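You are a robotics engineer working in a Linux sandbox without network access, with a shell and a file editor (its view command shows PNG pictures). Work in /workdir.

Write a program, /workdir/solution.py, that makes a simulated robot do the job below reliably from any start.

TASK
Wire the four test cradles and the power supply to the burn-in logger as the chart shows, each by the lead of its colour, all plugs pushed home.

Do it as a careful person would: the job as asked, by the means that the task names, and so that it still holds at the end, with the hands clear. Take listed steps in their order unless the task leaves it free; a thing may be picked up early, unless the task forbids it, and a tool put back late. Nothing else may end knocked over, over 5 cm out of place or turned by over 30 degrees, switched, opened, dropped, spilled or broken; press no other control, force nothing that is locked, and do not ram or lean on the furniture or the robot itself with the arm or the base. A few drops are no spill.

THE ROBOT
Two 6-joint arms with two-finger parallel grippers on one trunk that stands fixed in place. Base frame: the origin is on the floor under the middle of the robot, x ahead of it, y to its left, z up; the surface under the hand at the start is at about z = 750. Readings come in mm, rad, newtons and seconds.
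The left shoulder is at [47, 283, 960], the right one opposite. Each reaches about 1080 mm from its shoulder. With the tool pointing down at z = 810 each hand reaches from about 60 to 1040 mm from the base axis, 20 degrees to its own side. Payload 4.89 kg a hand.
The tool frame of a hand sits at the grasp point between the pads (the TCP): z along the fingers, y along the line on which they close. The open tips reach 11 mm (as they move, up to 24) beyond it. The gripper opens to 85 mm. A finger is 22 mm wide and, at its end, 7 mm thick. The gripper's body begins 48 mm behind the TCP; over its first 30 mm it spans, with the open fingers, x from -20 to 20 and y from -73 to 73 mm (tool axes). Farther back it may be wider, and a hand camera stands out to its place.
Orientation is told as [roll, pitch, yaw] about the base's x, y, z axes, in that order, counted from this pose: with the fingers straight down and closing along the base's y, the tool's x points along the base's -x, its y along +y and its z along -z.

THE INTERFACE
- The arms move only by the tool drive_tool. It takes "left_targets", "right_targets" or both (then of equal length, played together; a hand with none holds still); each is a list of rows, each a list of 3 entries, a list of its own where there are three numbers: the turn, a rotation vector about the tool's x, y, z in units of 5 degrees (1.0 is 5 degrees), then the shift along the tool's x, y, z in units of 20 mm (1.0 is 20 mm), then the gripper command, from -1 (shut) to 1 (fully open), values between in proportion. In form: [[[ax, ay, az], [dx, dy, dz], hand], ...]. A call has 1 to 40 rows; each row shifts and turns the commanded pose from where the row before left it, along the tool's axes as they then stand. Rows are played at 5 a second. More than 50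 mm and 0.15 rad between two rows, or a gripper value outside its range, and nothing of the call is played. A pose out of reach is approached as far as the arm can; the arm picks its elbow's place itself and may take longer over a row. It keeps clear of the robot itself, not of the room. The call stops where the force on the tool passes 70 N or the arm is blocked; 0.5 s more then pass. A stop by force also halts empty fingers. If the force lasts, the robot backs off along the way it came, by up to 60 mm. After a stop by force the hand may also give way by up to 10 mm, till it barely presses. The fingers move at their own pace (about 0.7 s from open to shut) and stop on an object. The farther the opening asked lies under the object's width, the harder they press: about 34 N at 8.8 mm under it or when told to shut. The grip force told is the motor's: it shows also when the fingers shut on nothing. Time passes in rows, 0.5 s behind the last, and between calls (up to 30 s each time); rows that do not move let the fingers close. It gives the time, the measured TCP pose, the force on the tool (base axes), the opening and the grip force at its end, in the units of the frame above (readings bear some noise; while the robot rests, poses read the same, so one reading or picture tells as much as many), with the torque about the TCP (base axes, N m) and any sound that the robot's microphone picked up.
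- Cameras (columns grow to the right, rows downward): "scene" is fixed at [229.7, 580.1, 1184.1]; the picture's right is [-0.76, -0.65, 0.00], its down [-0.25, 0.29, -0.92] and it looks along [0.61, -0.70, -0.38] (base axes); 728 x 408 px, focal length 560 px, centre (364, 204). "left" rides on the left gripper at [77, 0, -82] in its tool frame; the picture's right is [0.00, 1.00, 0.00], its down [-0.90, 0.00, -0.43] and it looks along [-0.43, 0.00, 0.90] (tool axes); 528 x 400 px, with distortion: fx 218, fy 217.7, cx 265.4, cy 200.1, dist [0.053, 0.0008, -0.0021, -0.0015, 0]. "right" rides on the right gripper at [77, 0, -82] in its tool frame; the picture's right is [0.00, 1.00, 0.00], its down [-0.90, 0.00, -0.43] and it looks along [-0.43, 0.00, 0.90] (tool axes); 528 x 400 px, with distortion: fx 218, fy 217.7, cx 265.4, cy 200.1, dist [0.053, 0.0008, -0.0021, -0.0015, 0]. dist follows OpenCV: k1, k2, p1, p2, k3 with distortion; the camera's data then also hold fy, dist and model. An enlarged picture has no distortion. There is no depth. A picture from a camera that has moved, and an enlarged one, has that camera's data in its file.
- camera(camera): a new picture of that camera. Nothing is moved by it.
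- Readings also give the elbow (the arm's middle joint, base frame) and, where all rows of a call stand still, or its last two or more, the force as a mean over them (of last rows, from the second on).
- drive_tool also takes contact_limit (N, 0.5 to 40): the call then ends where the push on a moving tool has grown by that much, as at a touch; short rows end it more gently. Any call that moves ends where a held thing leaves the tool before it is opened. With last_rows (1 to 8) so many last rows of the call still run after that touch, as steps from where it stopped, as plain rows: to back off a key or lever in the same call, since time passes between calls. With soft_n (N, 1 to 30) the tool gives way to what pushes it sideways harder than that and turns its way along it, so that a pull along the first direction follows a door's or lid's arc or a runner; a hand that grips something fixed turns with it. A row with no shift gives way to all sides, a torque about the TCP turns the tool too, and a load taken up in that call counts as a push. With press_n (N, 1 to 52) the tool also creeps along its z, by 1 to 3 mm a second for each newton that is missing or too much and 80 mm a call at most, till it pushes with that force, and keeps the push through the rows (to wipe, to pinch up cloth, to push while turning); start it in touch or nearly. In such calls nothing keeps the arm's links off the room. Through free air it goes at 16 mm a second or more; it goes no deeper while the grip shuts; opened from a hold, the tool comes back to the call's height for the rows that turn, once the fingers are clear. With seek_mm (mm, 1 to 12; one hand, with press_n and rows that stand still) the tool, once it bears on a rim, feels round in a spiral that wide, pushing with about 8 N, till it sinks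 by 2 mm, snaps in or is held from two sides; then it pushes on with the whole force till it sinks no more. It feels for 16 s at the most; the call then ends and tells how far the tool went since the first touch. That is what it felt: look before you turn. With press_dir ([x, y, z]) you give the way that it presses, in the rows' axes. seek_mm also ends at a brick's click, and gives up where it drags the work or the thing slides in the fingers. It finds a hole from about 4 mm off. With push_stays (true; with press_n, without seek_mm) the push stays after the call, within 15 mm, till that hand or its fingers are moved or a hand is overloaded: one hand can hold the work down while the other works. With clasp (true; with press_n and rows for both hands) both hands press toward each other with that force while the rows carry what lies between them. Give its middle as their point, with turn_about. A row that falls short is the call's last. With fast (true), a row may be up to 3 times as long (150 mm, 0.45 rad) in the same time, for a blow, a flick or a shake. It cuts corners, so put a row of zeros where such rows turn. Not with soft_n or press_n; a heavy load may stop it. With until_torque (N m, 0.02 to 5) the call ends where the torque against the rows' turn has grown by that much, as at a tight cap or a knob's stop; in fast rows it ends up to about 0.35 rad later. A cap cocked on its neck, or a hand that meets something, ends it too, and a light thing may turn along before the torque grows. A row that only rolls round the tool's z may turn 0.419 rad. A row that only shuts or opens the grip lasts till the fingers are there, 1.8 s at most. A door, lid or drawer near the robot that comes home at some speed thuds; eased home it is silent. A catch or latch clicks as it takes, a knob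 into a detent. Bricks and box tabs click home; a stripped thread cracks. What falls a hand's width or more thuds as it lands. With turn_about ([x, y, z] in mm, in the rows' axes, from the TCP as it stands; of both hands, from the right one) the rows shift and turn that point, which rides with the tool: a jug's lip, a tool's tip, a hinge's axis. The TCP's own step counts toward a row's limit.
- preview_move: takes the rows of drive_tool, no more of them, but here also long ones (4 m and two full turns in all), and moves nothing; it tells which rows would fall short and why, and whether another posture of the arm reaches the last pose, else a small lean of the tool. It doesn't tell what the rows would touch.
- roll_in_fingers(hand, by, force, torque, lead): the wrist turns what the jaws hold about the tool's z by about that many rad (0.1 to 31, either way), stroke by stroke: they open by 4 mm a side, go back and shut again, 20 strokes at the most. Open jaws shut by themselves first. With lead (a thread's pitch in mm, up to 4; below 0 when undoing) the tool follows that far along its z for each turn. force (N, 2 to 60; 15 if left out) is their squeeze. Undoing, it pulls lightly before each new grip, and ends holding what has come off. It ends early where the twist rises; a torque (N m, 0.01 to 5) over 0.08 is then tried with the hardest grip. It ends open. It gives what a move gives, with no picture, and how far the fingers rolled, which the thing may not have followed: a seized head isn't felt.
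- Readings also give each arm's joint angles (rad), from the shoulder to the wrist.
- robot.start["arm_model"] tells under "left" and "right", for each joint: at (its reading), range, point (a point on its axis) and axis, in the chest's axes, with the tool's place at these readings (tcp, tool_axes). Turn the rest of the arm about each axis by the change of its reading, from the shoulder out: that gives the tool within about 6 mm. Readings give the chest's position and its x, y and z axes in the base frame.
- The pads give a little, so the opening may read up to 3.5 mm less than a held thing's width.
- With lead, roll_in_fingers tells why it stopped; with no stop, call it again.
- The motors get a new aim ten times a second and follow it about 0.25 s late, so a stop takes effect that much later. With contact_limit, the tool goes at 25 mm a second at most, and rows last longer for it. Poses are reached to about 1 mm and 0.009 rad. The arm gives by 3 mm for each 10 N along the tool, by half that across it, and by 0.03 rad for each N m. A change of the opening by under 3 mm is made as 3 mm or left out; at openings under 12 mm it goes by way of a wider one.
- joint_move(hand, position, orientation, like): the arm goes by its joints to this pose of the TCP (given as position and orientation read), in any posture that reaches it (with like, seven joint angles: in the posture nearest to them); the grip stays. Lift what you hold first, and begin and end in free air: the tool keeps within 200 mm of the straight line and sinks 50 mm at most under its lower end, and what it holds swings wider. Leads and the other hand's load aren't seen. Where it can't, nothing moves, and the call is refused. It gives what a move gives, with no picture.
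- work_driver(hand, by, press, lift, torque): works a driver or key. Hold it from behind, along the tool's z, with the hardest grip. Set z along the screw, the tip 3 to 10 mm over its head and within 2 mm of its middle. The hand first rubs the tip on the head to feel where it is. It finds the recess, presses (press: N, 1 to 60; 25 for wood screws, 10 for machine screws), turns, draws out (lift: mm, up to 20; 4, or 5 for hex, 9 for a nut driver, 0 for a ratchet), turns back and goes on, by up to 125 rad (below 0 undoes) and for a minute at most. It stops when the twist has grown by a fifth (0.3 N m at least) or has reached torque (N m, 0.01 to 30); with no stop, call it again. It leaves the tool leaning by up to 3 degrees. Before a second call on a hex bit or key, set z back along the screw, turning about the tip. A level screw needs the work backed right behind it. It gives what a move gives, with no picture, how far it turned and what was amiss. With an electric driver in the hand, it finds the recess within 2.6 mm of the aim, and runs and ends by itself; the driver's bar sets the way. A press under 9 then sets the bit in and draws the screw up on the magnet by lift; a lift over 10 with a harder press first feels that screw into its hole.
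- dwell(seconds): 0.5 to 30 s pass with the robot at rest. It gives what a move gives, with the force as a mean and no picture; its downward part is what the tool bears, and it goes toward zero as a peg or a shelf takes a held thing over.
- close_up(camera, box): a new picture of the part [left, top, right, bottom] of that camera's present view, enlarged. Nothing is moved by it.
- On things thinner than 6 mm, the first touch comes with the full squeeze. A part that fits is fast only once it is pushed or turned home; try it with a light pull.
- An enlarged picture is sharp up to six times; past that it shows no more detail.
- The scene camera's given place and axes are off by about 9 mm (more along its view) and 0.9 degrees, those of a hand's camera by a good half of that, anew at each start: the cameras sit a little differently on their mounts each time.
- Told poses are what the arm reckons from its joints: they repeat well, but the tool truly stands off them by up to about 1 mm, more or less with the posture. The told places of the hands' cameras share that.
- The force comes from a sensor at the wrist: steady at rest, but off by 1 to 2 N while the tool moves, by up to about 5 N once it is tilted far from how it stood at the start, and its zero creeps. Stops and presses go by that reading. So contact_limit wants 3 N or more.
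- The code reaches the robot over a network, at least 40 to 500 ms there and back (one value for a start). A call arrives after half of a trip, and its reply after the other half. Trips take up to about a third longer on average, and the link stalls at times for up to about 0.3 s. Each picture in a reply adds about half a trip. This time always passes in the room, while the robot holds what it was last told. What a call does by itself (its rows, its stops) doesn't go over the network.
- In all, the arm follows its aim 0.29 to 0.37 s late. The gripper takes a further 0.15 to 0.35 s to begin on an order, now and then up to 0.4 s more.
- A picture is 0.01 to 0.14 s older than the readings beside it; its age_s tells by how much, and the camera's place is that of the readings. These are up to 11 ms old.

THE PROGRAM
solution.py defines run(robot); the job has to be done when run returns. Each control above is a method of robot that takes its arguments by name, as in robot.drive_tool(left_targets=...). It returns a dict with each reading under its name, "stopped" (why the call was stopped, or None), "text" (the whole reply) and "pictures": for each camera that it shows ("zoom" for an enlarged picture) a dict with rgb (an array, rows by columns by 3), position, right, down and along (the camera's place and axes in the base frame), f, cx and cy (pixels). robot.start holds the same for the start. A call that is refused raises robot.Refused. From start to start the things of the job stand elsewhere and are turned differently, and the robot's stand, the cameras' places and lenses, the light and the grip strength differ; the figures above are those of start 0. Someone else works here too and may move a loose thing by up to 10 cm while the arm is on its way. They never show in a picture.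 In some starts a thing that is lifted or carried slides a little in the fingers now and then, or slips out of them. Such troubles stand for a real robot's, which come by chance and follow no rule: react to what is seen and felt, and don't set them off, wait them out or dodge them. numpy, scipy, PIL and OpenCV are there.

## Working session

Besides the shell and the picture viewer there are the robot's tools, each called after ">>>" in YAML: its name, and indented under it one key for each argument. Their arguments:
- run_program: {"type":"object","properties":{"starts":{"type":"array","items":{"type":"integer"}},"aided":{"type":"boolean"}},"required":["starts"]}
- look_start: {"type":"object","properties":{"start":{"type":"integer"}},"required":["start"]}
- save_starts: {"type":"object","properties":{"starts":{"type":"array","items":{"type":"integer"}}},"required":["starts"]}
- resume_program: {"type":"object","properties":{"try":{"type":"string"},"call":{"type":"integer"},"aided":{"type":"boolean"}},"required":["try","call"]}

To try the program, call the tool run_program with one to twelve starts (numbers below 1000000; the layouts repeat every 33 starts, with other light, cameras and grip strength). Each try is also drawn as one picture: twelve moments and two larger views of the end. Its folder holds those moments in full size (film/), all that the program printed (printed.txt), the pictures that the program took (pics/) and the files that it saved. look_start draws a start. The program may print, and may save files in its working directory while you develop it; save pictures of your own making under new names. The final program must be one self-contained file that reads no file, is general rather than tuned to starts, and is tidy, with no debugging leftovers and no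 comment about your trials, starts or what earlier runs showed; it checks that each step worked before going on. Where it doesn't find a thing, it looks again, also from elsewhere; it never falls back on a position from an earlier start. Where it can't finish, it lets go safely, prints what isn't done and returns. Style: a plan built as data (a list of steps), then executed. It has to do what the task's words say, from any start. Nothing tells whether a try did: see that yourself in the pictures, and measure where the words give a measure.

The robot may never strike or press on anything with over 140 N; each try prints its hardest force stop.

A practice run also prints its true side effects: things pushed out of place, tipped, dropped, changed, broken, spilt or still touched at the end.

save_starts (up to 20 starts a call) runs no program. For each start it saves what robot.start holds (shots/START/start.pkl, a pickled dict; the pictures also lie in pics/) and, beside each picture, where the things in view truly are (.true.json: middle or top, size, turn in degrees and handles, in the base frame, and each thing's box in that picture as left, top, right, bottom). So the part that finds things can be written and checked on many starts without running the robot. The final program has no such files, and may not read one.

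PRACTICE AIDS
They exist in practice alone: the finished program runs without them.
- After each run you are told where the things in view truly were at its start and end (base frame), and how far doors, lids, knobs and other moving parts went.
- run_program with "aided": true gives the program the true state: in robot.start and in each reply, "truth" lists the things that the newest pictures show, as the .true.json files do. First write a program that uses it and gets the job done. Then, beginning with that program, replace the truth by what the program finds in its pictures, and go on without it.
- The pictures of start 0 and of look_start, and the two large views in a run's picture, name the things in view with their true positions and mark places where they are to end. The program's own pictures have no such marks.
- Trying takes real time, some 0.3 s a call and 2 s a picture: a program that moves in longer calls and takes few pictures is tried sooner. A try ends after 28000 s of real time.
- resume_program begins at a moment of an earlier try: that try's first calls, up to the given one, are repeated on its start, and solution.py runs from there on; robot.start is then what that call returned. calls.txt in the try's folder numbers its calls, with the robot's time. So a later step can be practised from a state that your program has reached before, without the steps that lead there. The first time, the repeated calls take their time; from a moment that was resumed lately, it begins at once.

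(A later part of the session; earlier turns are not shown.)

>>> run_program:
  starts: [218,220,222,223,225,226,227,228,230,231,233,236]

```text
start 218: the program ran to its end; ended at 799 s after 394 calls; force stops 0; side effects: none; picture: runs/022_start218/film.png
truly, at the start (base frame, mm): black lead middle [804.0, 23.0, 752.0]; round black plug middle [775.0, 243.0, 754.0], turned 8.0 degrees; round black plug middle [834.0, -197.0, 754.0], turned -172.0 degrees; red lead middle [768.0, -114.0, 752.0]; narrow red plug middle [758.0, 106.0, 754.0], turned 3.0 degrees; wide red plug middle [778.0, -336.0, 754.0], turned -177.0 degrees; blue lead middle [732.0, -32.0, 752.0]; narrow blue plug middle [726.0, 188.0, 754.0], turned 1.0 degrees; wide blue plug middle [737.0, -254.0, 754.0], turned -179.0 degrees; yellow lead middle [677.0, -163.0, 752.0]; wide yellow plug middle [627.0, 52.0, 754.0], turned 7.0 degrees; narrow yellow plug middle [740.0, -374.0, 754.0], turned -165.0 degrees; white lead middle [673.0, -118.0, 753.0]; wide white plug middle [710.0, 100.0, 754.0], turned -7.0 degrees; narrow white plug middle [653.0, -336.0, 754.0], turned 173.0 degrees; scroll wheel middle [920.0, 160.0, 830.0], turned to -0.0 degrees (shut 0.0, open 360.0)
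truly, at the end (base frame, mm): black lead middle [757.0, 107.0, 769.0]; round black plug middle [842.0, 260.0, 792.0], turned -90.0 degrees; round black plug middle [842.0, -45.0, 792.0], turned -90.0 degrees; red lead middle [752.0, 14.0, 769.0]; narrow red plug middle [840.0, 160.0, 792.0], turned -90.0 degrees; wide red plug middle [841.0, -128.0, 792.0], turned -90.0 degrees; blue lead middle [730.0, -23.0, 770.0]; narrow blue plug middle [840.0, 55.0, 792.0], turned -90.0 degrees; wide blue plug middle [841.0, -89.0, 792.0], turned -90.0 degrees; yellow lead middle [728.0, -253.0, 769.0]; wide yellow plug middle [841.0, -206.0, 792.0], turned -90.0 degrees; narrow yellow plug middle [840.0, -305.0, 792.0], turned -90.0 degrees; white lead middle [740.0, -284.0, 773.0]; wide white plug middle [841.0, -167.0, 792.0], turned -90.0 degrees; narrow white plug middle [840.0, -410.0, 792.0], turned -90.0 degrees; scroll wheel middle [920.0, 160.0, 830.0], turned to -0.0 degrees (shut 0.0, open 360.0)
truly, parts that move: scroll wheel turns from 0 (shut) to 360 (open) degrees: -0 at the start, -0 to -0 on the way, -0 at the end; right mouse button turns from 0 (shut) to 1 (open) degrees: -0 at the start, -0 to -0 on the way, -0 at the end; left mouse button turns from 0 (shut) to 1 (open) degrees: -0 at the start, -0 to -0 on the way, -0 at the end; yellow thumb button slides from 0 (shut) to 1 (open) mm: -0 at the start, -0 to -0 on the way, -0 at the end

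start 220: the program ran to its end; ended at 826 s after 392 calls; force stops 0; side effects: none; picture: runs/022_start220/film.png
truly, at the start (base frame, mm): black lead middle [802.0, 18.0, 752.0]; round black plug middle [810.0, 240.0, 754.0], turned -2.0 degrees; round black plug middle [795.0, -204.0, 754.0], turned 178.0 degrees; red lead middle [819.0, -85.0, 752.0]; narrow red plug middle [820.0, 135.0, 754.0], turned 0.0 degrees; wide red plug middle [817.0, -306.0, 754.0], turned 180.0 degrees; blue lead middle [747.0, 18.0, 752.0]; narrow blue plug middle [747.0, 239.0, 754.0], turned 0.0 degrees; wide blue plug middle [746.0, -203.0, 754.0], turned 180.0 degrees; yellow lead middle [682.0, -138.0, 753.0]; wide yellow plug middle [717.0, 80.0, 754.0], turned -7.0 degrees; narrow yellow plug middle [658.0, -355.0, 754.0], turned -177.0 degrees; white lead middle [674.0, -71.0, 752.0]; wide white plug middle [680.0, 149.0, 754.0], turned 0.0 degrees; narrow white plug middle [682.0, -289.0, 754.0], turned 178.0 degrees; scroll wheel middle [921.0, 210.0, 830.0], turned to -0.0 degrees (shut 0.0, open 360.0)
truly, at the end (base frame, mm): black lead middle [757.0, 157.0, 769.0]; round black plug middle [842.0, 310.0, 792.0], turned -90.0 degrees; round black plug middle [842.0, 5.0, 792.0], turned -90.0 degrees; red lead middle [752.0, 64.0, 769.0]; narrow red plug middle [840.0, 209.0, 792.0], turned -90.0 degrees; wide red plug middle [841.0, -78.0, 792.0], turned -90.0 degrees; blue lead middle [729.0, 27.0, 769.0]; narrow blue plug middle [840.0, 104.0, 792.0], turned -90.0 degrees; wide blue plug middle [840.0, -39.0, 791.0], turned -90.0 degrees; yellow lead middle [727.0, -202.0, 770.0]; wide yellow plug middle [841.0, -156.0, 791.0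], turned -90.0 degrees; narrow yellow plug middle [840.0, -255.0, 792.0], turned -90.0 degrees; white lead middle [741.0, -238.0, 770.0]; wide white plug middle [841.0, -117.0, 792.0], turned -90.0 degrees; narrow white plug middle [840.0, -361.0, 792.0], turned -90.0 degrees; scroll wheel middle [920.0, -255.0, 830.0], turned to -0.0 degrees (shut 0.0, open 360.0)
truly, parts that move: scroll wheel turns from 0 (shut) to 360 (open) degrees: -0 at the start, -0 to -0 on the way, -0 at the end; right mouse button turns from 0 (shut) to 1 (open) degrees: -0 at the start, -0 to -0 on the way, -0 at the end; left mouse button turns from 0 (shut) to 1 (open) degrees: -0 at the start, -0 to -0 on the way, -0 at the end

start 222: the program ran to its end; ended at 754 s after 373 calls; force stops 0; side effects: none; picture: runs/022_start222/film.png
truly, at the start (base frame, mm): black lead middle [805.0, 123.0, 753.0]; round black plug middle [805.0, 345.0, 754.0], turned 0.0 degrees; round black plug middle [824.0, -97.0, 755.0], turned -167.0 degrees; red lead middle [810.0, 42.0, 752.0]; narrow red plug middle [818.0, 262.0, 754.0], turned -2.0 degrees; wide red plug middle [799.0, -180.0, 754.0], turned 178.0 degrees; blue lead middle [730.0, 71.0, 752.0]; narrow blue plug middle [713.0, 290.0, 754.0], turned 4.0 degrees; wide blue plug middle [745.0, -150.0, 754.0], turned -176.0 degrees; yellow lead middle [709.0, -165.0, 752.0]; wide yellow plug middle [717.0, 56.0, 754.0], turned -2.0 degrees; narrow yellow plug middle [701.0, -385.0, 754.0], turned 178.0 degrees; white lead middle [670.0, 105.0, 752.0]; wide white plug middle [653.0, 326.0, 754.0], turned 4.0 degrees; narrow white plug middle [688.0, -115.0, 754.0], turned -176.0 degrees; scroll wheel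 middle [921.0, 260.0, 830.0], turned to -0.0 degrees (shut 0.0, open 360.0)
truly, at the end (base frame, mm): black lead middle [757.0, 207.0, 769.0]; round black plug middle [842.0, 360.0, 792.0], turned -90.0 degrees; round black plug middle [842.0, 55.0, 792.0], turned -91.0 degrees; red lead middle [752.0, 114.0, 769.0]; narrow red plug middle [840.0, 259.0, 792.0], turned -90.0 degrees; wide red plug middle [841.0, -28.0, 792.0], turned -90.0 degrees; blue lead middle [728.0, 78.0, 770.0]; narrow blue plug middle [839.0, 155.0, 792.0], turned -90.0 degrees; wide blue plug middle [840.0, 11.0, 792.0], turned -91.0 degrees; yellow lead middle [727.0, -152.0, 771.0]; wide yellow plug middle [841.0, -106.0, 792.0], turned -90.0 degrees; narrow yellow plug middle [840.0, -205.0, 792.0], turned -90.0 degrees; white lead middle [741.0, -187.0, 770.0]; wide white plug middle [841.0, -67.0, 792.0], turned -90.0 degrees; narrow white plug middle [840.0, -311.0, 792.0], turned -90.0 degrees; scroll wheel middle [920.0, -205.0, 830.0], turned to -0.0 degrees (shut 0.0, open 360.0)
truly, parts that move: scroll wheel turns from 0 (shut) to 360 (open) degrees: -0 at the start, -0 to -0 on the way, -0 at the end; right mouse button turns from 0 (shut) to 1 (open) degrees: -0 at the start, -0 to -0 on the way, -0 at the end; left mouse button turns from 0 (shut) to 1 (open) degrees: -0 at the start, -0 to -0 on the way, -0 at the end

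start 223: the program ran to its end; ended at 707 s after 370 calls; force stops 0; side effects: none; picture: runs/022_start223/film.png
truly, at the start (base frame, mm): black lead middle [810.0, -39.0, 752.0]; round black plug middle [820.0, 183.0, 754.0], turned -3.0 degrees; round black plug middle [799.0, -260.0, 754.0], turned 177.0 degrees; red lead middle [759.0, -146.0, 752.0]; narrow red plug middle [761.0, 74.0, 754.0], turned -1.0 degrees; wide red plug middle [755.0, -367.0, 754.0], turned 179.0 degrees; blue lead middle [734.0, -77.0, 752.0]; narrow blue plug middle [726.0, 143.0, 754.0], turned 2.0 degrees; wide blue plug middle [741.0, -299.0, 754.0], turned -178.0 degrees; yellow lead middle [686.0, -177.0, 753.0]; wide yellow plug middle [708.0, 41.0, 754.0], turned -8.0 degrees; narrow yellow plug middle [652.0, -394.0, 754.0], turned 176.0 degrees; white lead middle [660.0, -164.0, 752.0]; wide white plug middle [639.0, 54.0, 754.0], turned 7.0 degrees; narrow white plug middle [686.0, -379.0, 754.0], turned 175.0 degrees; scroll wheel middle [920.0, -305.0, 830.0], turned to -0.0 degrees (shut 0.0, open 360.0)
truly, at the end (base frame, mm): black lead middle [757.0, 107.0, 769.0]; round black plug middle [842.0, 260.0, 792.0], turned -90.0 degrees; round black plug middle [842.0, -45.0, 792.0], turned -91.0 degrees; red lead middle [752.0, 14.0, 769.0]; narrow red plug middle [840.0, 160.0, 792.0], turned -90.0 degrees; wide red plug middle [841.0, -128.0, 792.0], turned -90.0 degrees; blue lead middle [730.0, -23.0, 770.0]; narrow blue plug middle [840.0, 55.0, 792.0], turned -90.0 degrees; wide blue plug middle [841.0, -89.0, 791.0], turned -90.0 degrees; yellow lead middle [727.0, -251.0, 771.0]; wide yellow plug middle [841.0, -206.0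, 792.0], turned -90.0 degrees; narrow yellow plug middle [840.0, -305.0, 792.0], turned -90.0 degrees; white lead middle [741.0, -287.0, 770.0]; wide white plug middle [841.0, -167.0, 792.0], turned -90.0 degrees; narrow white plug middle [840.0, -410.0, 792.0], turned -90.0 degrees; scroll wheel middle [920.0, 160.0, 830.0], turned to -0.0 degrees (shut 0.0, open 360.0)
truly, parts that move: scroll wheel turns from 0 (shut) to 360 (open) degrees: -0 at the start, -0 to -0 on the way, -0 at the end; right mouse button turns from 0 (shut) to 1 (open) degrees: -0 at the start, -0 to -0 on the way, -0 at the end; left mouse button turns from 0 (shut) to 1 (open) degrees: -0 at the start, -0 to -0 on the way, -0 at the end

start 225: the program ran to its end; ended at 873 s after 396 calls; force stops 0; side effects: none; picture: runs/022_start225/film.png
truly, at the start (base frame, mm): black lead middle [785.0, 64.0, 752.0]; round black plug middle [776.0, 286.0, 754.0], turned 2.0 degrees; round black plug middle [793.0, -157.0, 754.0], turned -178.0 degrees; red lead middle [760.0, -89.0, 752.0]; narrow red plug middle [766.0, 131.0, 754.0], turned -2.0 degrees; wide red plug middle [754.0, -310.0, 754.0], turned 178.0 degrees; blue lead middle [746.0, 45.0, 752.0]; narrow blue plug middle [747.0, 265.0, 754.0], turned 0.0 degrees; wide blue plug middle [745.0, -176.0, 754.0], turned 180.0 degrees; yellow lead middle [817.0, -33.0, 752.0]; wide yellow plug middle [823.0, 189.0, 754.0], turned -2.0 degrees; narrow yellow plug middle [810.0, -253.0, 754.0], turned 178.0 degrees; white lead middle [667.0, 77.0, 752.0]; wide white plug middle [699.0, 296.0, 754.0], turned -8.0 degrees; narrow white plug middle [636.0, -142.0, 754.0], turned 172.0 degrees; scroll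 wheel middle [920.0, -255.0, 830.0], turned to -0.0 degrees (shut 0.0, open 360.0)
truly, at the end (base frame, mm): black lead middle [757.0, 157.0, 769.0]; round black plug middle [842.0, 310.0, 792.0], turned -90.0 degrees; round black plug middle [842.0, 5.0, 792.0], turned -90.0 degrees; red lead middle [752.0, 64.0, 769.0]; narrow red plug middle [840.0, 209.0, 792.0], turned -90.0 degrees; wide red plug middle [841.0, -78.0, 792.0], turned -91.0 degrees; blue lead middle [730.0, 27.0, 770.0]; narrow blue plug middle [840.0, 105.0, 792.0], turned -90.0 degrees; wide blue plug middle [841.0, -39.0, 792.0], turned -90.0 degrees; yellow lead middle [726.0, -202.0, 769.0]; wide yellow plug middle [841.0, -156.0, 791.0], turned -90.0 degrees; narrow yellow plug middle [839.0, -256.0, 791.0], turned -90.0 degrees; white lead middle [741.0, -238.0, 770.0]; wide white plug middle [841.0, -117.0, 792.0], turned -90.0 degrees; narrow white plug middle [840.0, -360.0, 792.0], turned -90.0 degrees; scroll wheel middle [920.0, -255.0, 830.0], turned to -0.0 degrees (shut 0.0, open 360.0)
truly, parts that move: scroll wheel turns from 0 (shut) to 360 (open) degrees: -0 at the start, -0 to -0 on the way, -0 at the end; right mouse button turns from 0 (shut) to 1 (open) degrees: -0 at the start, -0 to -0 on the way, -0 at the end; left mouse button turns from 0 (shut) to 1 (open) degrees: -0 at the start, -0 to -0 on the way, -0 at the end; yellow thumb button slides from 0 (shut) to 1 (open) mm: -0 at the start, -0 to -0 on the way, -0 at the end

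start 226: the program ran to its end; ended at 760 s after 374 calls; force stops 0; side effects: none; picture: runs/022_start226/film.png
truly, at the start (base frame, mm): black lead middle [794.0, -37.0, 752.0]; round black plug middle [797.0, 177.0, 754.0], turned -14.0 degrees; round black plug middle [825.0, -253.0, 754.0], turned 177.0 degrees; red lead middle [788.0, -123.0, 753.0]; narrow red plug middle [820.0, 93.0, 754.0], turned -14.0 degrees; wide red plug middle [779.0, -343.0, 754.0], turned 172.0 degrees; blue lead middle [747.0, -30.0, 752.0]; narrow blue plug middle [752.0, 190.0, 754.0], turned -1.0 degrees; wide blue plug middle [741.0, -251.0, 754.0], turned 179.0 degrees; yellow lead middle [690.0, -241.0, 752.0]; wide yellow plug middle [707.0, -21.0, 754.0], turned -4.0 degrees; narrow yellow plug middle [674.0, -461.0, 754.0], turned 176.0 degrees; white lead middle [678.0, -190.0, 753.0]; wide white plug middle [631.0, 25.0, 754.0], turned 14.0 degrees; narrow white plug middle [735.0, -402.0, 754.0], turned -170.0 degrees
truly, at the end (base frame, mm): black lead middle [757.0, 58.0, 770.0]; round black plug middle [842.0, 210.0, 792.0], turned -90.0 degrees; round black plug middle [842.0, -95.0, 792.0], turned -91.0 degrees; red lead middle [751.0, -36.0, 768.0]; narrow red plug middle [840.0, 110.0, 792.0], turned -90.0 degrees; wide red plug middle [841.0, -178.0, 791.0], turned -91.0 degrees; blue lead middle [730.0, -73.0, 770.0]; narrow blue plug middle [840.0, 5.0, 792.0], turned -90.0 degrees; wide blue plug middle [841.0, -139.0, 792.0], turned -90.0 degrees; yellow lead middle [727.0, -303.0, 769.0]; wide yellow plug middle [841.0, -256.0, 792.0], turned -90.0 degrees; narrow yellow plug middle [840.0, -355.0, 791.0], turned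 -90.0 degrees; white lead middle [740.0, -334.0, 773.0]; wide white plug middle [841.0, -217.0, 792.0], turned -90.0 degrees; narrow white plug middle [840.0, -460.0, 792.0], turned -90.0 degrees; scroll wheel middle [920.0, 110.0, 830.0], turned to -0.0 degrees (shut 0.0, open 360.0)
truly, parts that move: right mouse button turns from 0 (shut) to 1 (open) degrees: -0 at the start, -0 to -0 on the way, -0 at the end; scroll wheel turns from 0 (shut) to 360 (open) degrees: -0 at the start, -0 to -0 on the way, -0 at the end; left mouse button turns from 0 (shut) to 1 (open) degrees: -0 at the start, -0 to -0 on the way, -0 at the end

start 227: the program ran to its end; ended at 938 s after 405 calls; force stops 0; side effects: none; picture: runs/022_start227/film.png
truly, at the start (base frame, mm): black lead middle [822.0, 98.0, 752.0]; round black plug middle [813.0, 320.0, 754.0], turned 2.0 degrees; round black plug middle [830.0, -123.0, 754.0], turned -178.0 degrees; red lead middle [765.0, 36.0, 752.0]; narrow red plug middle [758.0, 257.0, 754.0], turned 2.0 degrees; wide red plug middle [771.0, -185.0, 754.0], turned -178.0 degrees; blue lead middle [779.0, 119.0, 752.0]; narrow blue plug middle [768.0, 339.0, 754.0], turned 3.0 degrees; wide blue plug middle [789.0, -102.0, 754.0], turned -177.0 degrees; yellow lead middle [675.0, 11.0, 752.0]; wide yellow plug middle [699.0, 231.0, 754.0], turned -6.0 degrees; narrow yellow plug middle [650.0, -208.0, 754.0], turned 174.0 degrees; white lead middle [656.0, 144.0, 752.0]; wide white plug middle [666.0, 365.0, 754.0], turned -2.0 degrees; narrow white plug middle [648.0, -76.0, 754.0], turned 178.0 degrees; scroll wheel middle [920.0, -155.0, 830.0], turned to -0.0 degrees (shut 0.0, open 360.0)
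truly, at the end (base frame, mm): black lead middle [757.0, 257.0, 769.0]; round black plug middle [842.0, 410.0, 792.0], turned -90.0 degrees; round black plug middle [842.0, 105.0, 792.0], turned -90.0 degrees; red lead middle [750.0, 166.0, 768.0]; narrow red plug middle [840.0, 310.0, 792.0], turned -90.0 degrees; wide red plug middle [840.0, 23.0, 791.0], turned -93.0 degrees; blue lead middle [730.0, 127.0, 770.0]; narrow blue plug middle [840.0, 204.0, 792.0], turned -90.0 degrees; wide blue plug middle [841.0, 60.0, 792.0], turned -90.0 degrees; yellow lead middle [727.0, -102.0, 771.0]; wide yellow plug middle [841.0, -56.0, 792.0], turned -90.0 degrees; narrow yellow plug middle [840.0, -155.0, 792.0], turned -90.0 degrees; white lead middle [741.0, -137.0, 770.0]; wide white plug middle [841.0, -17.0, 792.0], turned -90.0 degrees; narrow white plug middle [840.0, -260.0, 792.0], turned -90.0 degrees; scroll wheel middle [920.0, -155.0, 830.0], turned to -0.0 degrees (shut 0.0, open 360.0)
truly, parts that move: scroll wheel turns from 0 (shut) to 360 (open) degrees: -0 at the start, -0 to -0 on the way, -0 at the end; right mouse button turns from 0 (shut) to 1 (open) degrees: -0 at the start, -0 to -0 on the way, -0 at the end; left mouse button turns from 0 (shut) to 1 (open) degrees: -0 at the start, -0 to -0 on the way, -0 at the end; yellow thumb button slides from 0 (shut) to 1 (open) mm: -0 at the start, -0 to -0 on the way, -0 at the end

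start 228: the program ran to its end; ended at 716 s after 370 calls; force stops 0; side effects: none; picture: runs/022_start228/film.png
truly, at the start (base frame, mm): black lead middle [818.0, -74.0, 752.0]; round black plug middle [815.0, 148.0, 754.0], turned 1.0 degrees; round black plug middle [821.0, -295.0, 754.0], turned -179.0 degrees; red lead middle [788.0, -151.0, 752.0]; narrow red plug middle [763.0, 68.0, 754.0], turned 6.0 degrees; wide red plug middle [811.0, -371.0, 754.0], turned -174.0 degrees; blue lead middle [707.0, -79.0, 753.0]; narrow blue plug middle [651.0, 133.0, 754.0], turned 7.0 degrees; wide blue plug middle [778.0, -288.0, 754.0], turned -161.0 degrees; yellow lead middle [728.0, -147.0, 752.0]; wide yellow plug middle [707.0, 73.0, 754.0], turned 5.0 degrees; narrow yellow plug middle [747.0, -366.0, 754.0], turned -170.0 degrees; white lead middle [673.0, -13.0, 753.0]; wide white plug middle [695.0, 206.0, 754.0], turned -1.0 degrees; narrow white plug middle [688.0, -228.0, 754.0], turned -166.0 degrees; scroll wheel middle [920.0, -255.0, 830.0], turned to -0.0 degrees (shut 0.0, open 360.0)
truly, at the end (base frame, mm): black lead middle [757.0, 157.0, 769.0]; round black plug middle [842.0, 310.0, 792.0], turned -90.0 degrees; round black plug middle [842.0, 5.0, 792.0], turned -90.0 degrees; red lead middle [752.0, 64.0, 769.0]; narrow red plug middle [840.0, 209.0, 792.0], turned -90.0 degrees; wide red plug middle [841.0, -78.0, 792.0], turned -90.0 degrees; blue lead middle [730.0, 26.0, 770.0]; narrow blue plug middle [840.0, 104.0, 792.0], turned -90.0 degrees; wide blue plug middle [841.0, -39.0, 792.0], turned -90.0 degrees; yellow lead middle [728.0, -203.0, 769.0]; wide yellow plug middle [841.0, -156.0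, 792.0], turned -90.0 degrees; narrow yellow plug middle [840.0, -255.0, 792.0], turned -90.0 degrees; white lead middle [740.0, -235.0, 773.0]; wide white plug middle [841.0, -117.0, 792.0], turned -90.0 degrees; narrow white plug middle [840.0, -360.0, 792.0], turned -90.0 degrees; scroll wheel middle [920.0, -255.0, 830.0], turned to -0.0 degrees (shut 0.0, open 360.0)
truly, parts that move: scroll wheel turns from 0 (shut) to 360 (open) degrees: -0 at the start, -0 to -0 on the way, -0 at the end; right mouse button turns from 0 (shut) to 1 (open) degrees: -0 at the start, -0 to -0 on the way, -0 at the end; left mouse button turns from 0 (shut) to 1 (open) degrees: -0 at the start, -0 to -0 on the way, -0 at the end

start 230: the program ran to its end; ended at 959 s after 448 calls; force stops 0; side effects: none; picture: runs/022_start230/film.png
truly, at the start (base frame, mm): black lead middle [771.0, 106.0, 753.0]; round black plug middle [785.0, 326.0, 754.0], turned 2.0 degrees; round black plug middle [715.0, -106.0, 754.0], turned 159.0 degrees; red lead middle [812.0, 28.0, 753.0]; narrow red plug middle [816.0, 248.0, 754.0], turned -2.0 degrees; wide red plug middle [832.0, -191.0, 754.0], turned -167.0 degrees; blue lead middle [810.0, -50.0, 752.0]; narrow blue plug middle [828.0, 169.0, 754.0], turned -5.0 degrees; wide blue plug middle [786.0, -269.0, 754.0], turned 175.0 degrees; yellow lead middle [754.0, 13.0, 752.0]; wide yellow plug middle [754.0, 234.0, 754.0], turned 0.0 degrees; narrow yellow plug middle [753.0, -208.0, 754.0], turned 180.0 degrees; white lead middle [657.0, 90.0, 752.0]; wide white plug middle [677.0, 311.0, 754.0], turned -5.0 degrees; narrow white plug middle [638.0, -129.0, 754.0], turned 175.0 degrees; scroll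 wheel middle [920.0, -310.0, 830.0], turned to -0.0 degrees (shut 0.0, open 360.0)
truly, at the end (base frame, mm): black lead middle [757.0, 207.0, 769.0]; round black plug middle [842.0, 360.0, 792.0], turned -90.0 degrees; round black plug middle [842.0, 55.0, 791.0], turned -90.0 degrees; red lead middle [752.0, 114.0, 768.0]; narrow red plug middle [840.0, 259.0, 792.0], turned -90.0 degrees; wide red plug middle [841.0, -28.0, 791.0], turned -90.0 degrees; blue lead middle [729.0, 76.0, 768.0]; narrow blue plug middle [840.0, 154.0, 790.0], turned -90.0 degrees; wide blue plug middle [841.0, 10.0, 792.0], turned -90.0 degrees; yellow lead middle [727.0, -151.0, 770.0]; wide yellow plug middle [841.0, -106.0, 792.0], turned -90.0 degrees; narrow yellow plug middle [840.0, -205.0, 791.0], turned -90.0 degrees; white lead middle [741.0, -187.0, 769.0]; wide white plug middle [841.0, -67.0, 792.0], turned -90.0 degrees; narrow white plug middle [840.0, -311.0, 791.0], turned -90.0 degrees; scroll wheel middle [920.0, -205.0, 830.0], turned to -0.0 degrees (shut 0.0, open 360.0)
truly, parts that move: scroll wheel turns from 0 (shut) to 360 (open) degrees: -0 at the start, -0 to -0 on the way, -0 at the end; right mouse button turns from 0 (shut) to 1 (open) degrees: -0 at the start, -0 to -0 on the way, -0 at the end; left mouse button turns from 0 (shut) to 1 (open) degrees: -0 at the start, -0 to -0 on the way, -0 at the end; yellow thumb button slides from 0 (shut) to 1 (open) mm: -0 at the start, -0 to -0 on the way, -0 at the end

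start 231: the program ran to its end; ended at 813 s after 371 calls; force stops 0; side effects: none; picture: runs/022_start231/film.png
truly, at the start (base frame, mm): black lead middle [814.0, 78.0, 752.0]; round black plug middle [809.0, 299.0, 754.0], turned 1.0 degrees; round black plug middle [820.0, -144.0, 754.0], turned -179.0 degrees; red lead middle [782.0, 10.0, 752.0]; narrow red plug middle [781.0, 230.0, 754.0], turned 0.0 degrees; wide red plug middle [782.0, -211.0, 754.0], turned -180.0 degrees; blue lead middle [731.0, 3.0, 752.0]; narrow blue plug middle [736.0, 223.0, 754.0], turned -1.0 degrees; wide blue plug middle [725.0, -219.0, 754.0], turned 179.0 degrees; yellow lead middle [699.0, -151.0, 752.0]; wide yellow plug middle [712.0, 70.0, 754.0], turned -3.0 degrees; narrow yellow plug middle [686.0, -371.0, 754.0], turned 177.0 degrees; white lead middle [632.0, -48.0, 752.0]; wide white plug middle [629.0, 174.0, 754.0], turned 1.0 degrees; narrow white plug middle [636.0, -268.0, 754.0], turned -179.0 degrees; scroll wheel middle [921.0, 210.0, 830.0], turned to -0.0 degrees (shut 0.0, open 360.0)
truly, at the end (base frame, mm): black lead middle [757.0, 157.0, 770.0]; round black plug middle [842.0, 310.0, 792.0], turned -90.0 degrees; round black plug middle [842.0, 5.0, 792.0], turned -90.0 degrees; red lead middle [752.0, 64.0, 769.0]; narrow red plug middle [840.0, 209.0, 792.0], turned -90.0 degrees; wide red plug middle [841.0, -78.0, 792.0], turned -90.0 degrees; blue lead middle [730.0, 27.0, 770.0]; narrow blue plug middle [840.0, 104.0, 792.0], turned -90.0 degrees; wide blue plug middle [841.0, -39.0, 792.0], turned -90.0 degrees; yellow lead middle [727.0, -203.0, 769.0]; wide yellow plug middle [841.0, -156.0, 792.0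], turned -90.0 degrees; narrow yellow plug middle [840.0, -255.0, 792.0], turned -90.0 degrees; white lead middle [740.0, -235.0, 774.0]; wide white plug middle [841.0, -117.0, 792.0], turned -90.0 degrees; narrow white plug middle [840.0, -360.0, 792.0], turned -90.0 degrees; scroll wheel middle [921.0, 210.0, 830.0], turned to -0.0 degrees (shut 0.0, open 360.0)
truly, parts that move: scroll wheel turns from 0 (shut) to 360 (open) degrees: -0 at the start, -0 to -0 on the way, -0 at the end; right mouse button turns from 0 (shut) to 1 (open) degrees: -0 at the start, -0 to -0 on the way, -0 at the end; left mouse button turns from 0 (shut) to 1 (open) degrees: -0 at the start, -0 to -0 on the way, -0 at the end

start 233: the program ran to its end; ended at 702 s after 391 calls; force stops 0; side effects: none; picture: runs/022_start233/film.png
truly, at the start (base frame, mm): black lead middle [792.0, 25.0, 753.0]; round black plug middle [773.0, 244.0, 755.0], turned 2.0 degrees; round black plug middle [788.0, -194.0, 754.0], turned -180.0 degrees; red lead middle [812.0, -179.0, 752.0]; narrow red plug middle [818.0, 41.0, 754.0], turned -2.0 degrees; wide red plug middle [804.0, -400.0, 754.0], turned 178.0 degrees; blue lead middle [766.0, 81.0, 752.0]; narrow blue plug middle [798.0, 299.0, 754.0], turned -5.0 degrees; wide blue plug middle [740.0, -138.0, 754.0], turned 172.0 degrees; yellow lead middle [696.0, -203.0, 752.0]; wide yellow plug middle [703.0, 19.0, 754.0], turned -2.0 degrees; narrow yellow plug middle [688.0, -423.0, 754.0], turned 178.0 degrees; white lead middle [670.0, -33.0, 752.0]; wide white plug middle [692.0, 188.0, 754.0], turned -5.0 degrees; narrow white plug middle [649.0, -252.0, 754.0], turned 175.0 degrees; scroll wheel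 middle [921.0, 210.0, 830.0], turned to -0.0 degrees (shut 0.0, open 360.0)
truly, at the end (base frame, mm): black lead middle [758.0, 157.0, 769.0]; round black plug middle [842.0, 310.0, 792.0], turned -90.0 degrees; round black plug middle [842.0, 5.0, 792.0], turned -90.0 degrees; red lead middle [752.0, 64.0, 769.0]; narrow red plug middle [840.0, 210.0, 792.0], turned -90.0 degrees; wide red plug middle [841.0, -78.0, 792.0], turned -90.0 degrees; blue lead middle [730.0, 27.0, 770.0]; narrow blue plug middle [840.0, 104.0, 792.0], turned -90.0 degrees; wide blue plug middle [841.0, -39.0, 792.0], turned -90.0 degrees; yellow lead middle [727.0, -202.0, 770.0]; wide yellow plug middle [841.0, -156.0, 792.0], turned -90.0 degrees; narrow yellow plug middle [840.0, -255.0, 791.0], turned -90.0 degrees; white lead middle [741.0, -237.0, 769.0]; wide white plug middle [841.0, -117.0, 792.0], turned -90.0 degrees; narrow white plug middle [840.0, -360.0, 791.0], turned -90.0 degrees; scroll wheel middle [921.0, 210.0, 830.0], turned to -0.0 degrees (shut 0.0, open 360.0)
truly, parts that move: scroll wheel turns from 0 (shut) to 360 (open) degrees: -0 at the start, -0 to -0 on the way, -0 at the end; right mouse button turns from 0 (shut) to 1 (open) degrees: -0 at the start, -0 to -0 on the way, -0 at the end; left mouse button turns from 0 (shut) to 1 (open) degrees: -0 at the start, -0 to -0 on the way, -0 at the end

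start 236: the program ran to its end; ended at 920 s after 392 calls; force stops 0; side effects: none; picture: runs/022_start236/film.png
truly, at the start (base frame, mm): black lead middle [811.0, 41.0, 752.0]; round black plug middle [808.0, 263.0, 754.0], turned 0.0 degrees; round black plug middle [814.0, -180.0, 754.0], turned -179.0 degrees; red lead middle [772.0, -115.0, 753.0]; narrow red plug middle [779.0, 93.0, 754.0], turned -24.0 degrees; wide red plug middle [762.0, -330.0, 754.0], turned 174.0 degrees; blue lead middle [739.0, 48.0, 752.0]; narrow blue plug middle [739.0, 268.0, 754.0], turned 0.0 degrees; wide blue plug middle [734.0, -174.0, 757.0], turned 178.0 degrees; yellow lead middle [769.0, -64.0, 753.0]; wide yellow plug middle [822.0, 151.0, 755.0], turned -15.0 degrees; narrow yellow plug middle [716.0, -277.0, 754.0], turned 166.0 degrees; white lead middle [657.0, -75.0, 752.0]; wide white plug middle [678.0, 145.0, 754.0], turned -5.0 degrees; narrow white plug middle [636.0, -295.0, 754.0], turned 175.0 degrees; scroll wheel middle [921.0, 210.0, 830.0], turned to -0.0 degrees (shut 0.0, open 360.0)
truly, at the end (base frame, mm): black lead middle [757.0, 157.0, 769.0]; round black plug middle [842.0, 310.0, 791.0], turned -90.0 degrees; round black plug middle [842.0, 5.0, 792.0], turned -90.0 degrees; red lead middle [752.0, 64.0, 769.0]; narrow red plug middle [840.0, 209.0, 792.0], turned -90.0 degrees; wide red plug middle [841.0, -78.0, 792.0], turned -90.0 degrees; blue lead middle [730.0, 27.0, 770.0]; narrow blue plug middle [840.0, 104.0, 792.0], turned -90.0 degrees; wide blue plug middle [841.0, -39.0, 792.0], turned -90.0 degrees; yellow lead middle [727.0, -201.0, 769.0]; wide yellow plug middle [841.0, -156.0, 792.0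], turned -90.0 degrees; narrow yellow plug middle [840.0, -255.0, 791.0], turned -90.0 degrees; white lead middle [741.0, -237.0, 770.0]; wide white plug middle [841.0, -117.0, 792.0], turned -90.0 degrees; narrow white plug middle [840.0, -360.0, 792.0], turned -90.0 degrees; scroll wheel middle [920.0, -255.0, 830.0], turned to -0.0 degrees (shut 0.0, open 360.0)
truly, parts that move: scroll wheel turns from 0 (shut) to 360 (open) degrees: -0 at the start, -0 to -0 on the way, -0 at the end; right mouse button turns from 0 (shut) to 1 (open) degrees: -0 at the start, -0 to -0 on the way, -0 at the end; left mouse button turns from 0 (shut) to 1 (open) degrees: -0 at the start, -0 to -0 on the way, -0 at the end; yellow thumb button slides from 0 (shut) to 1 (open) mm: -0 at the start, -0 to -0 on the way, -0 at the end
```

```bash
cd /workdir; python sm.py 'runs/022_*'; ls runs/022_start218 | head -20; grep -h -i "not done\|stopped" runs/022_*/printed.txt | head
```

```text
218(20) 10/10: W=r10 Y= B= K=OD#93 R= K= Kr+ Kl+ Yw+ Yn+ Rw+ Rn+ Ww+ Wn+ Bw+ Bn+ real=1152
220(22) 10/10: B= Y= K=r10 W= R=r13r13THUDTHUD:SLIP#116 R= Kr+ Kl+ Ww+ Wn+ Rw+ Rn+ Yw+ Yn+ Bw+ Bn+ real=1118
222(24) 10/10: B= Y= K=r15 W= R=r13 Kr+ Kl+ Ww+ Wn+ Rw+ Rn+ Yw+ Yn+ Bw+ Bn+ real=1046
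223(25) 10/10: Y=r10 W= R= B= K=r13 Kr+ Kl+ Ww+ Wn+ Rw+ Rn+ Yw+ Yn+ Bw+ Bn+ real=981
225(27) 10/10: W= Y=r10OD#50 Y=r10 K= R= B= Kr+ Kl+ Ww+ Wn+ Rw+ Rn+ Yw+ Yn+ Bw+ Bn+ real=1202
226(28) 10/10: W= R=r13 B= Y= K=r15 Kr+ Kl+ Yw+ Yn+ Rw+h#233 Rn+ Ww+ Wn+ Bw+ Bn+ real=1060
227(29) 10/10: Y= K=r10OD#49 B= K= W=r10 R= Kr+ Kl+ Ww+ Wn+ Rw+h#258 Rn+h#284 Yw+ Yn+ Bw+ Bn+ real=1281
228(30) 10/10: W= B= R=r10 Y= K=r10r13 Kr+ Kl+ Yw+ Yn+ Rw+ Rn+ Ww+ Wn+ Bw+ Bn+ real=1050
230(32) 10/10: K= W=:SLIP#50 W= R=r13OD#93 B=OD#121 B= R= Y= Kr+ Kl+ Ww+ Wn+h#285 Rw+ Rn+ Yw+ Yn+ Bw+ Bn+ real=1349
231(0) 10/10: W= B= Y= K=r10 R= Kr+ Kl+ Yw+ Yn+ Rw+ Rn+ Ww+ Wn+ Bw+ Bn+ real=1084
233(2) 10/10: Y= W=:SLIP#50 W= K= R=r10 B= Kr+ Kl+ Ww+ Wn+ Rw+ Rn+ Yw+ Yn+ Bw+ Bn+ real=1010
236(5) 10/10: B= W= R= Y=OD#94 K=r6 Y= Kr+ Kl+ Ww+ Wn+ Rw+ Rn+ Yw+ Yn+ Bw+ Bn+ real=1239
calls.txt
film
film.png
log.txt
m027_survey.png
m030_grip.png
m049_survey.png
m052_grip.png
m071_survey.png
m074_grip.png
m093_survey.png
m099_grip.png
m118_survey.png
m121_grip.png
m140_survey.png
m143_grip.png
m162_survey.png
m165_grip.png
m184_survey.png
m186_grip.png
```

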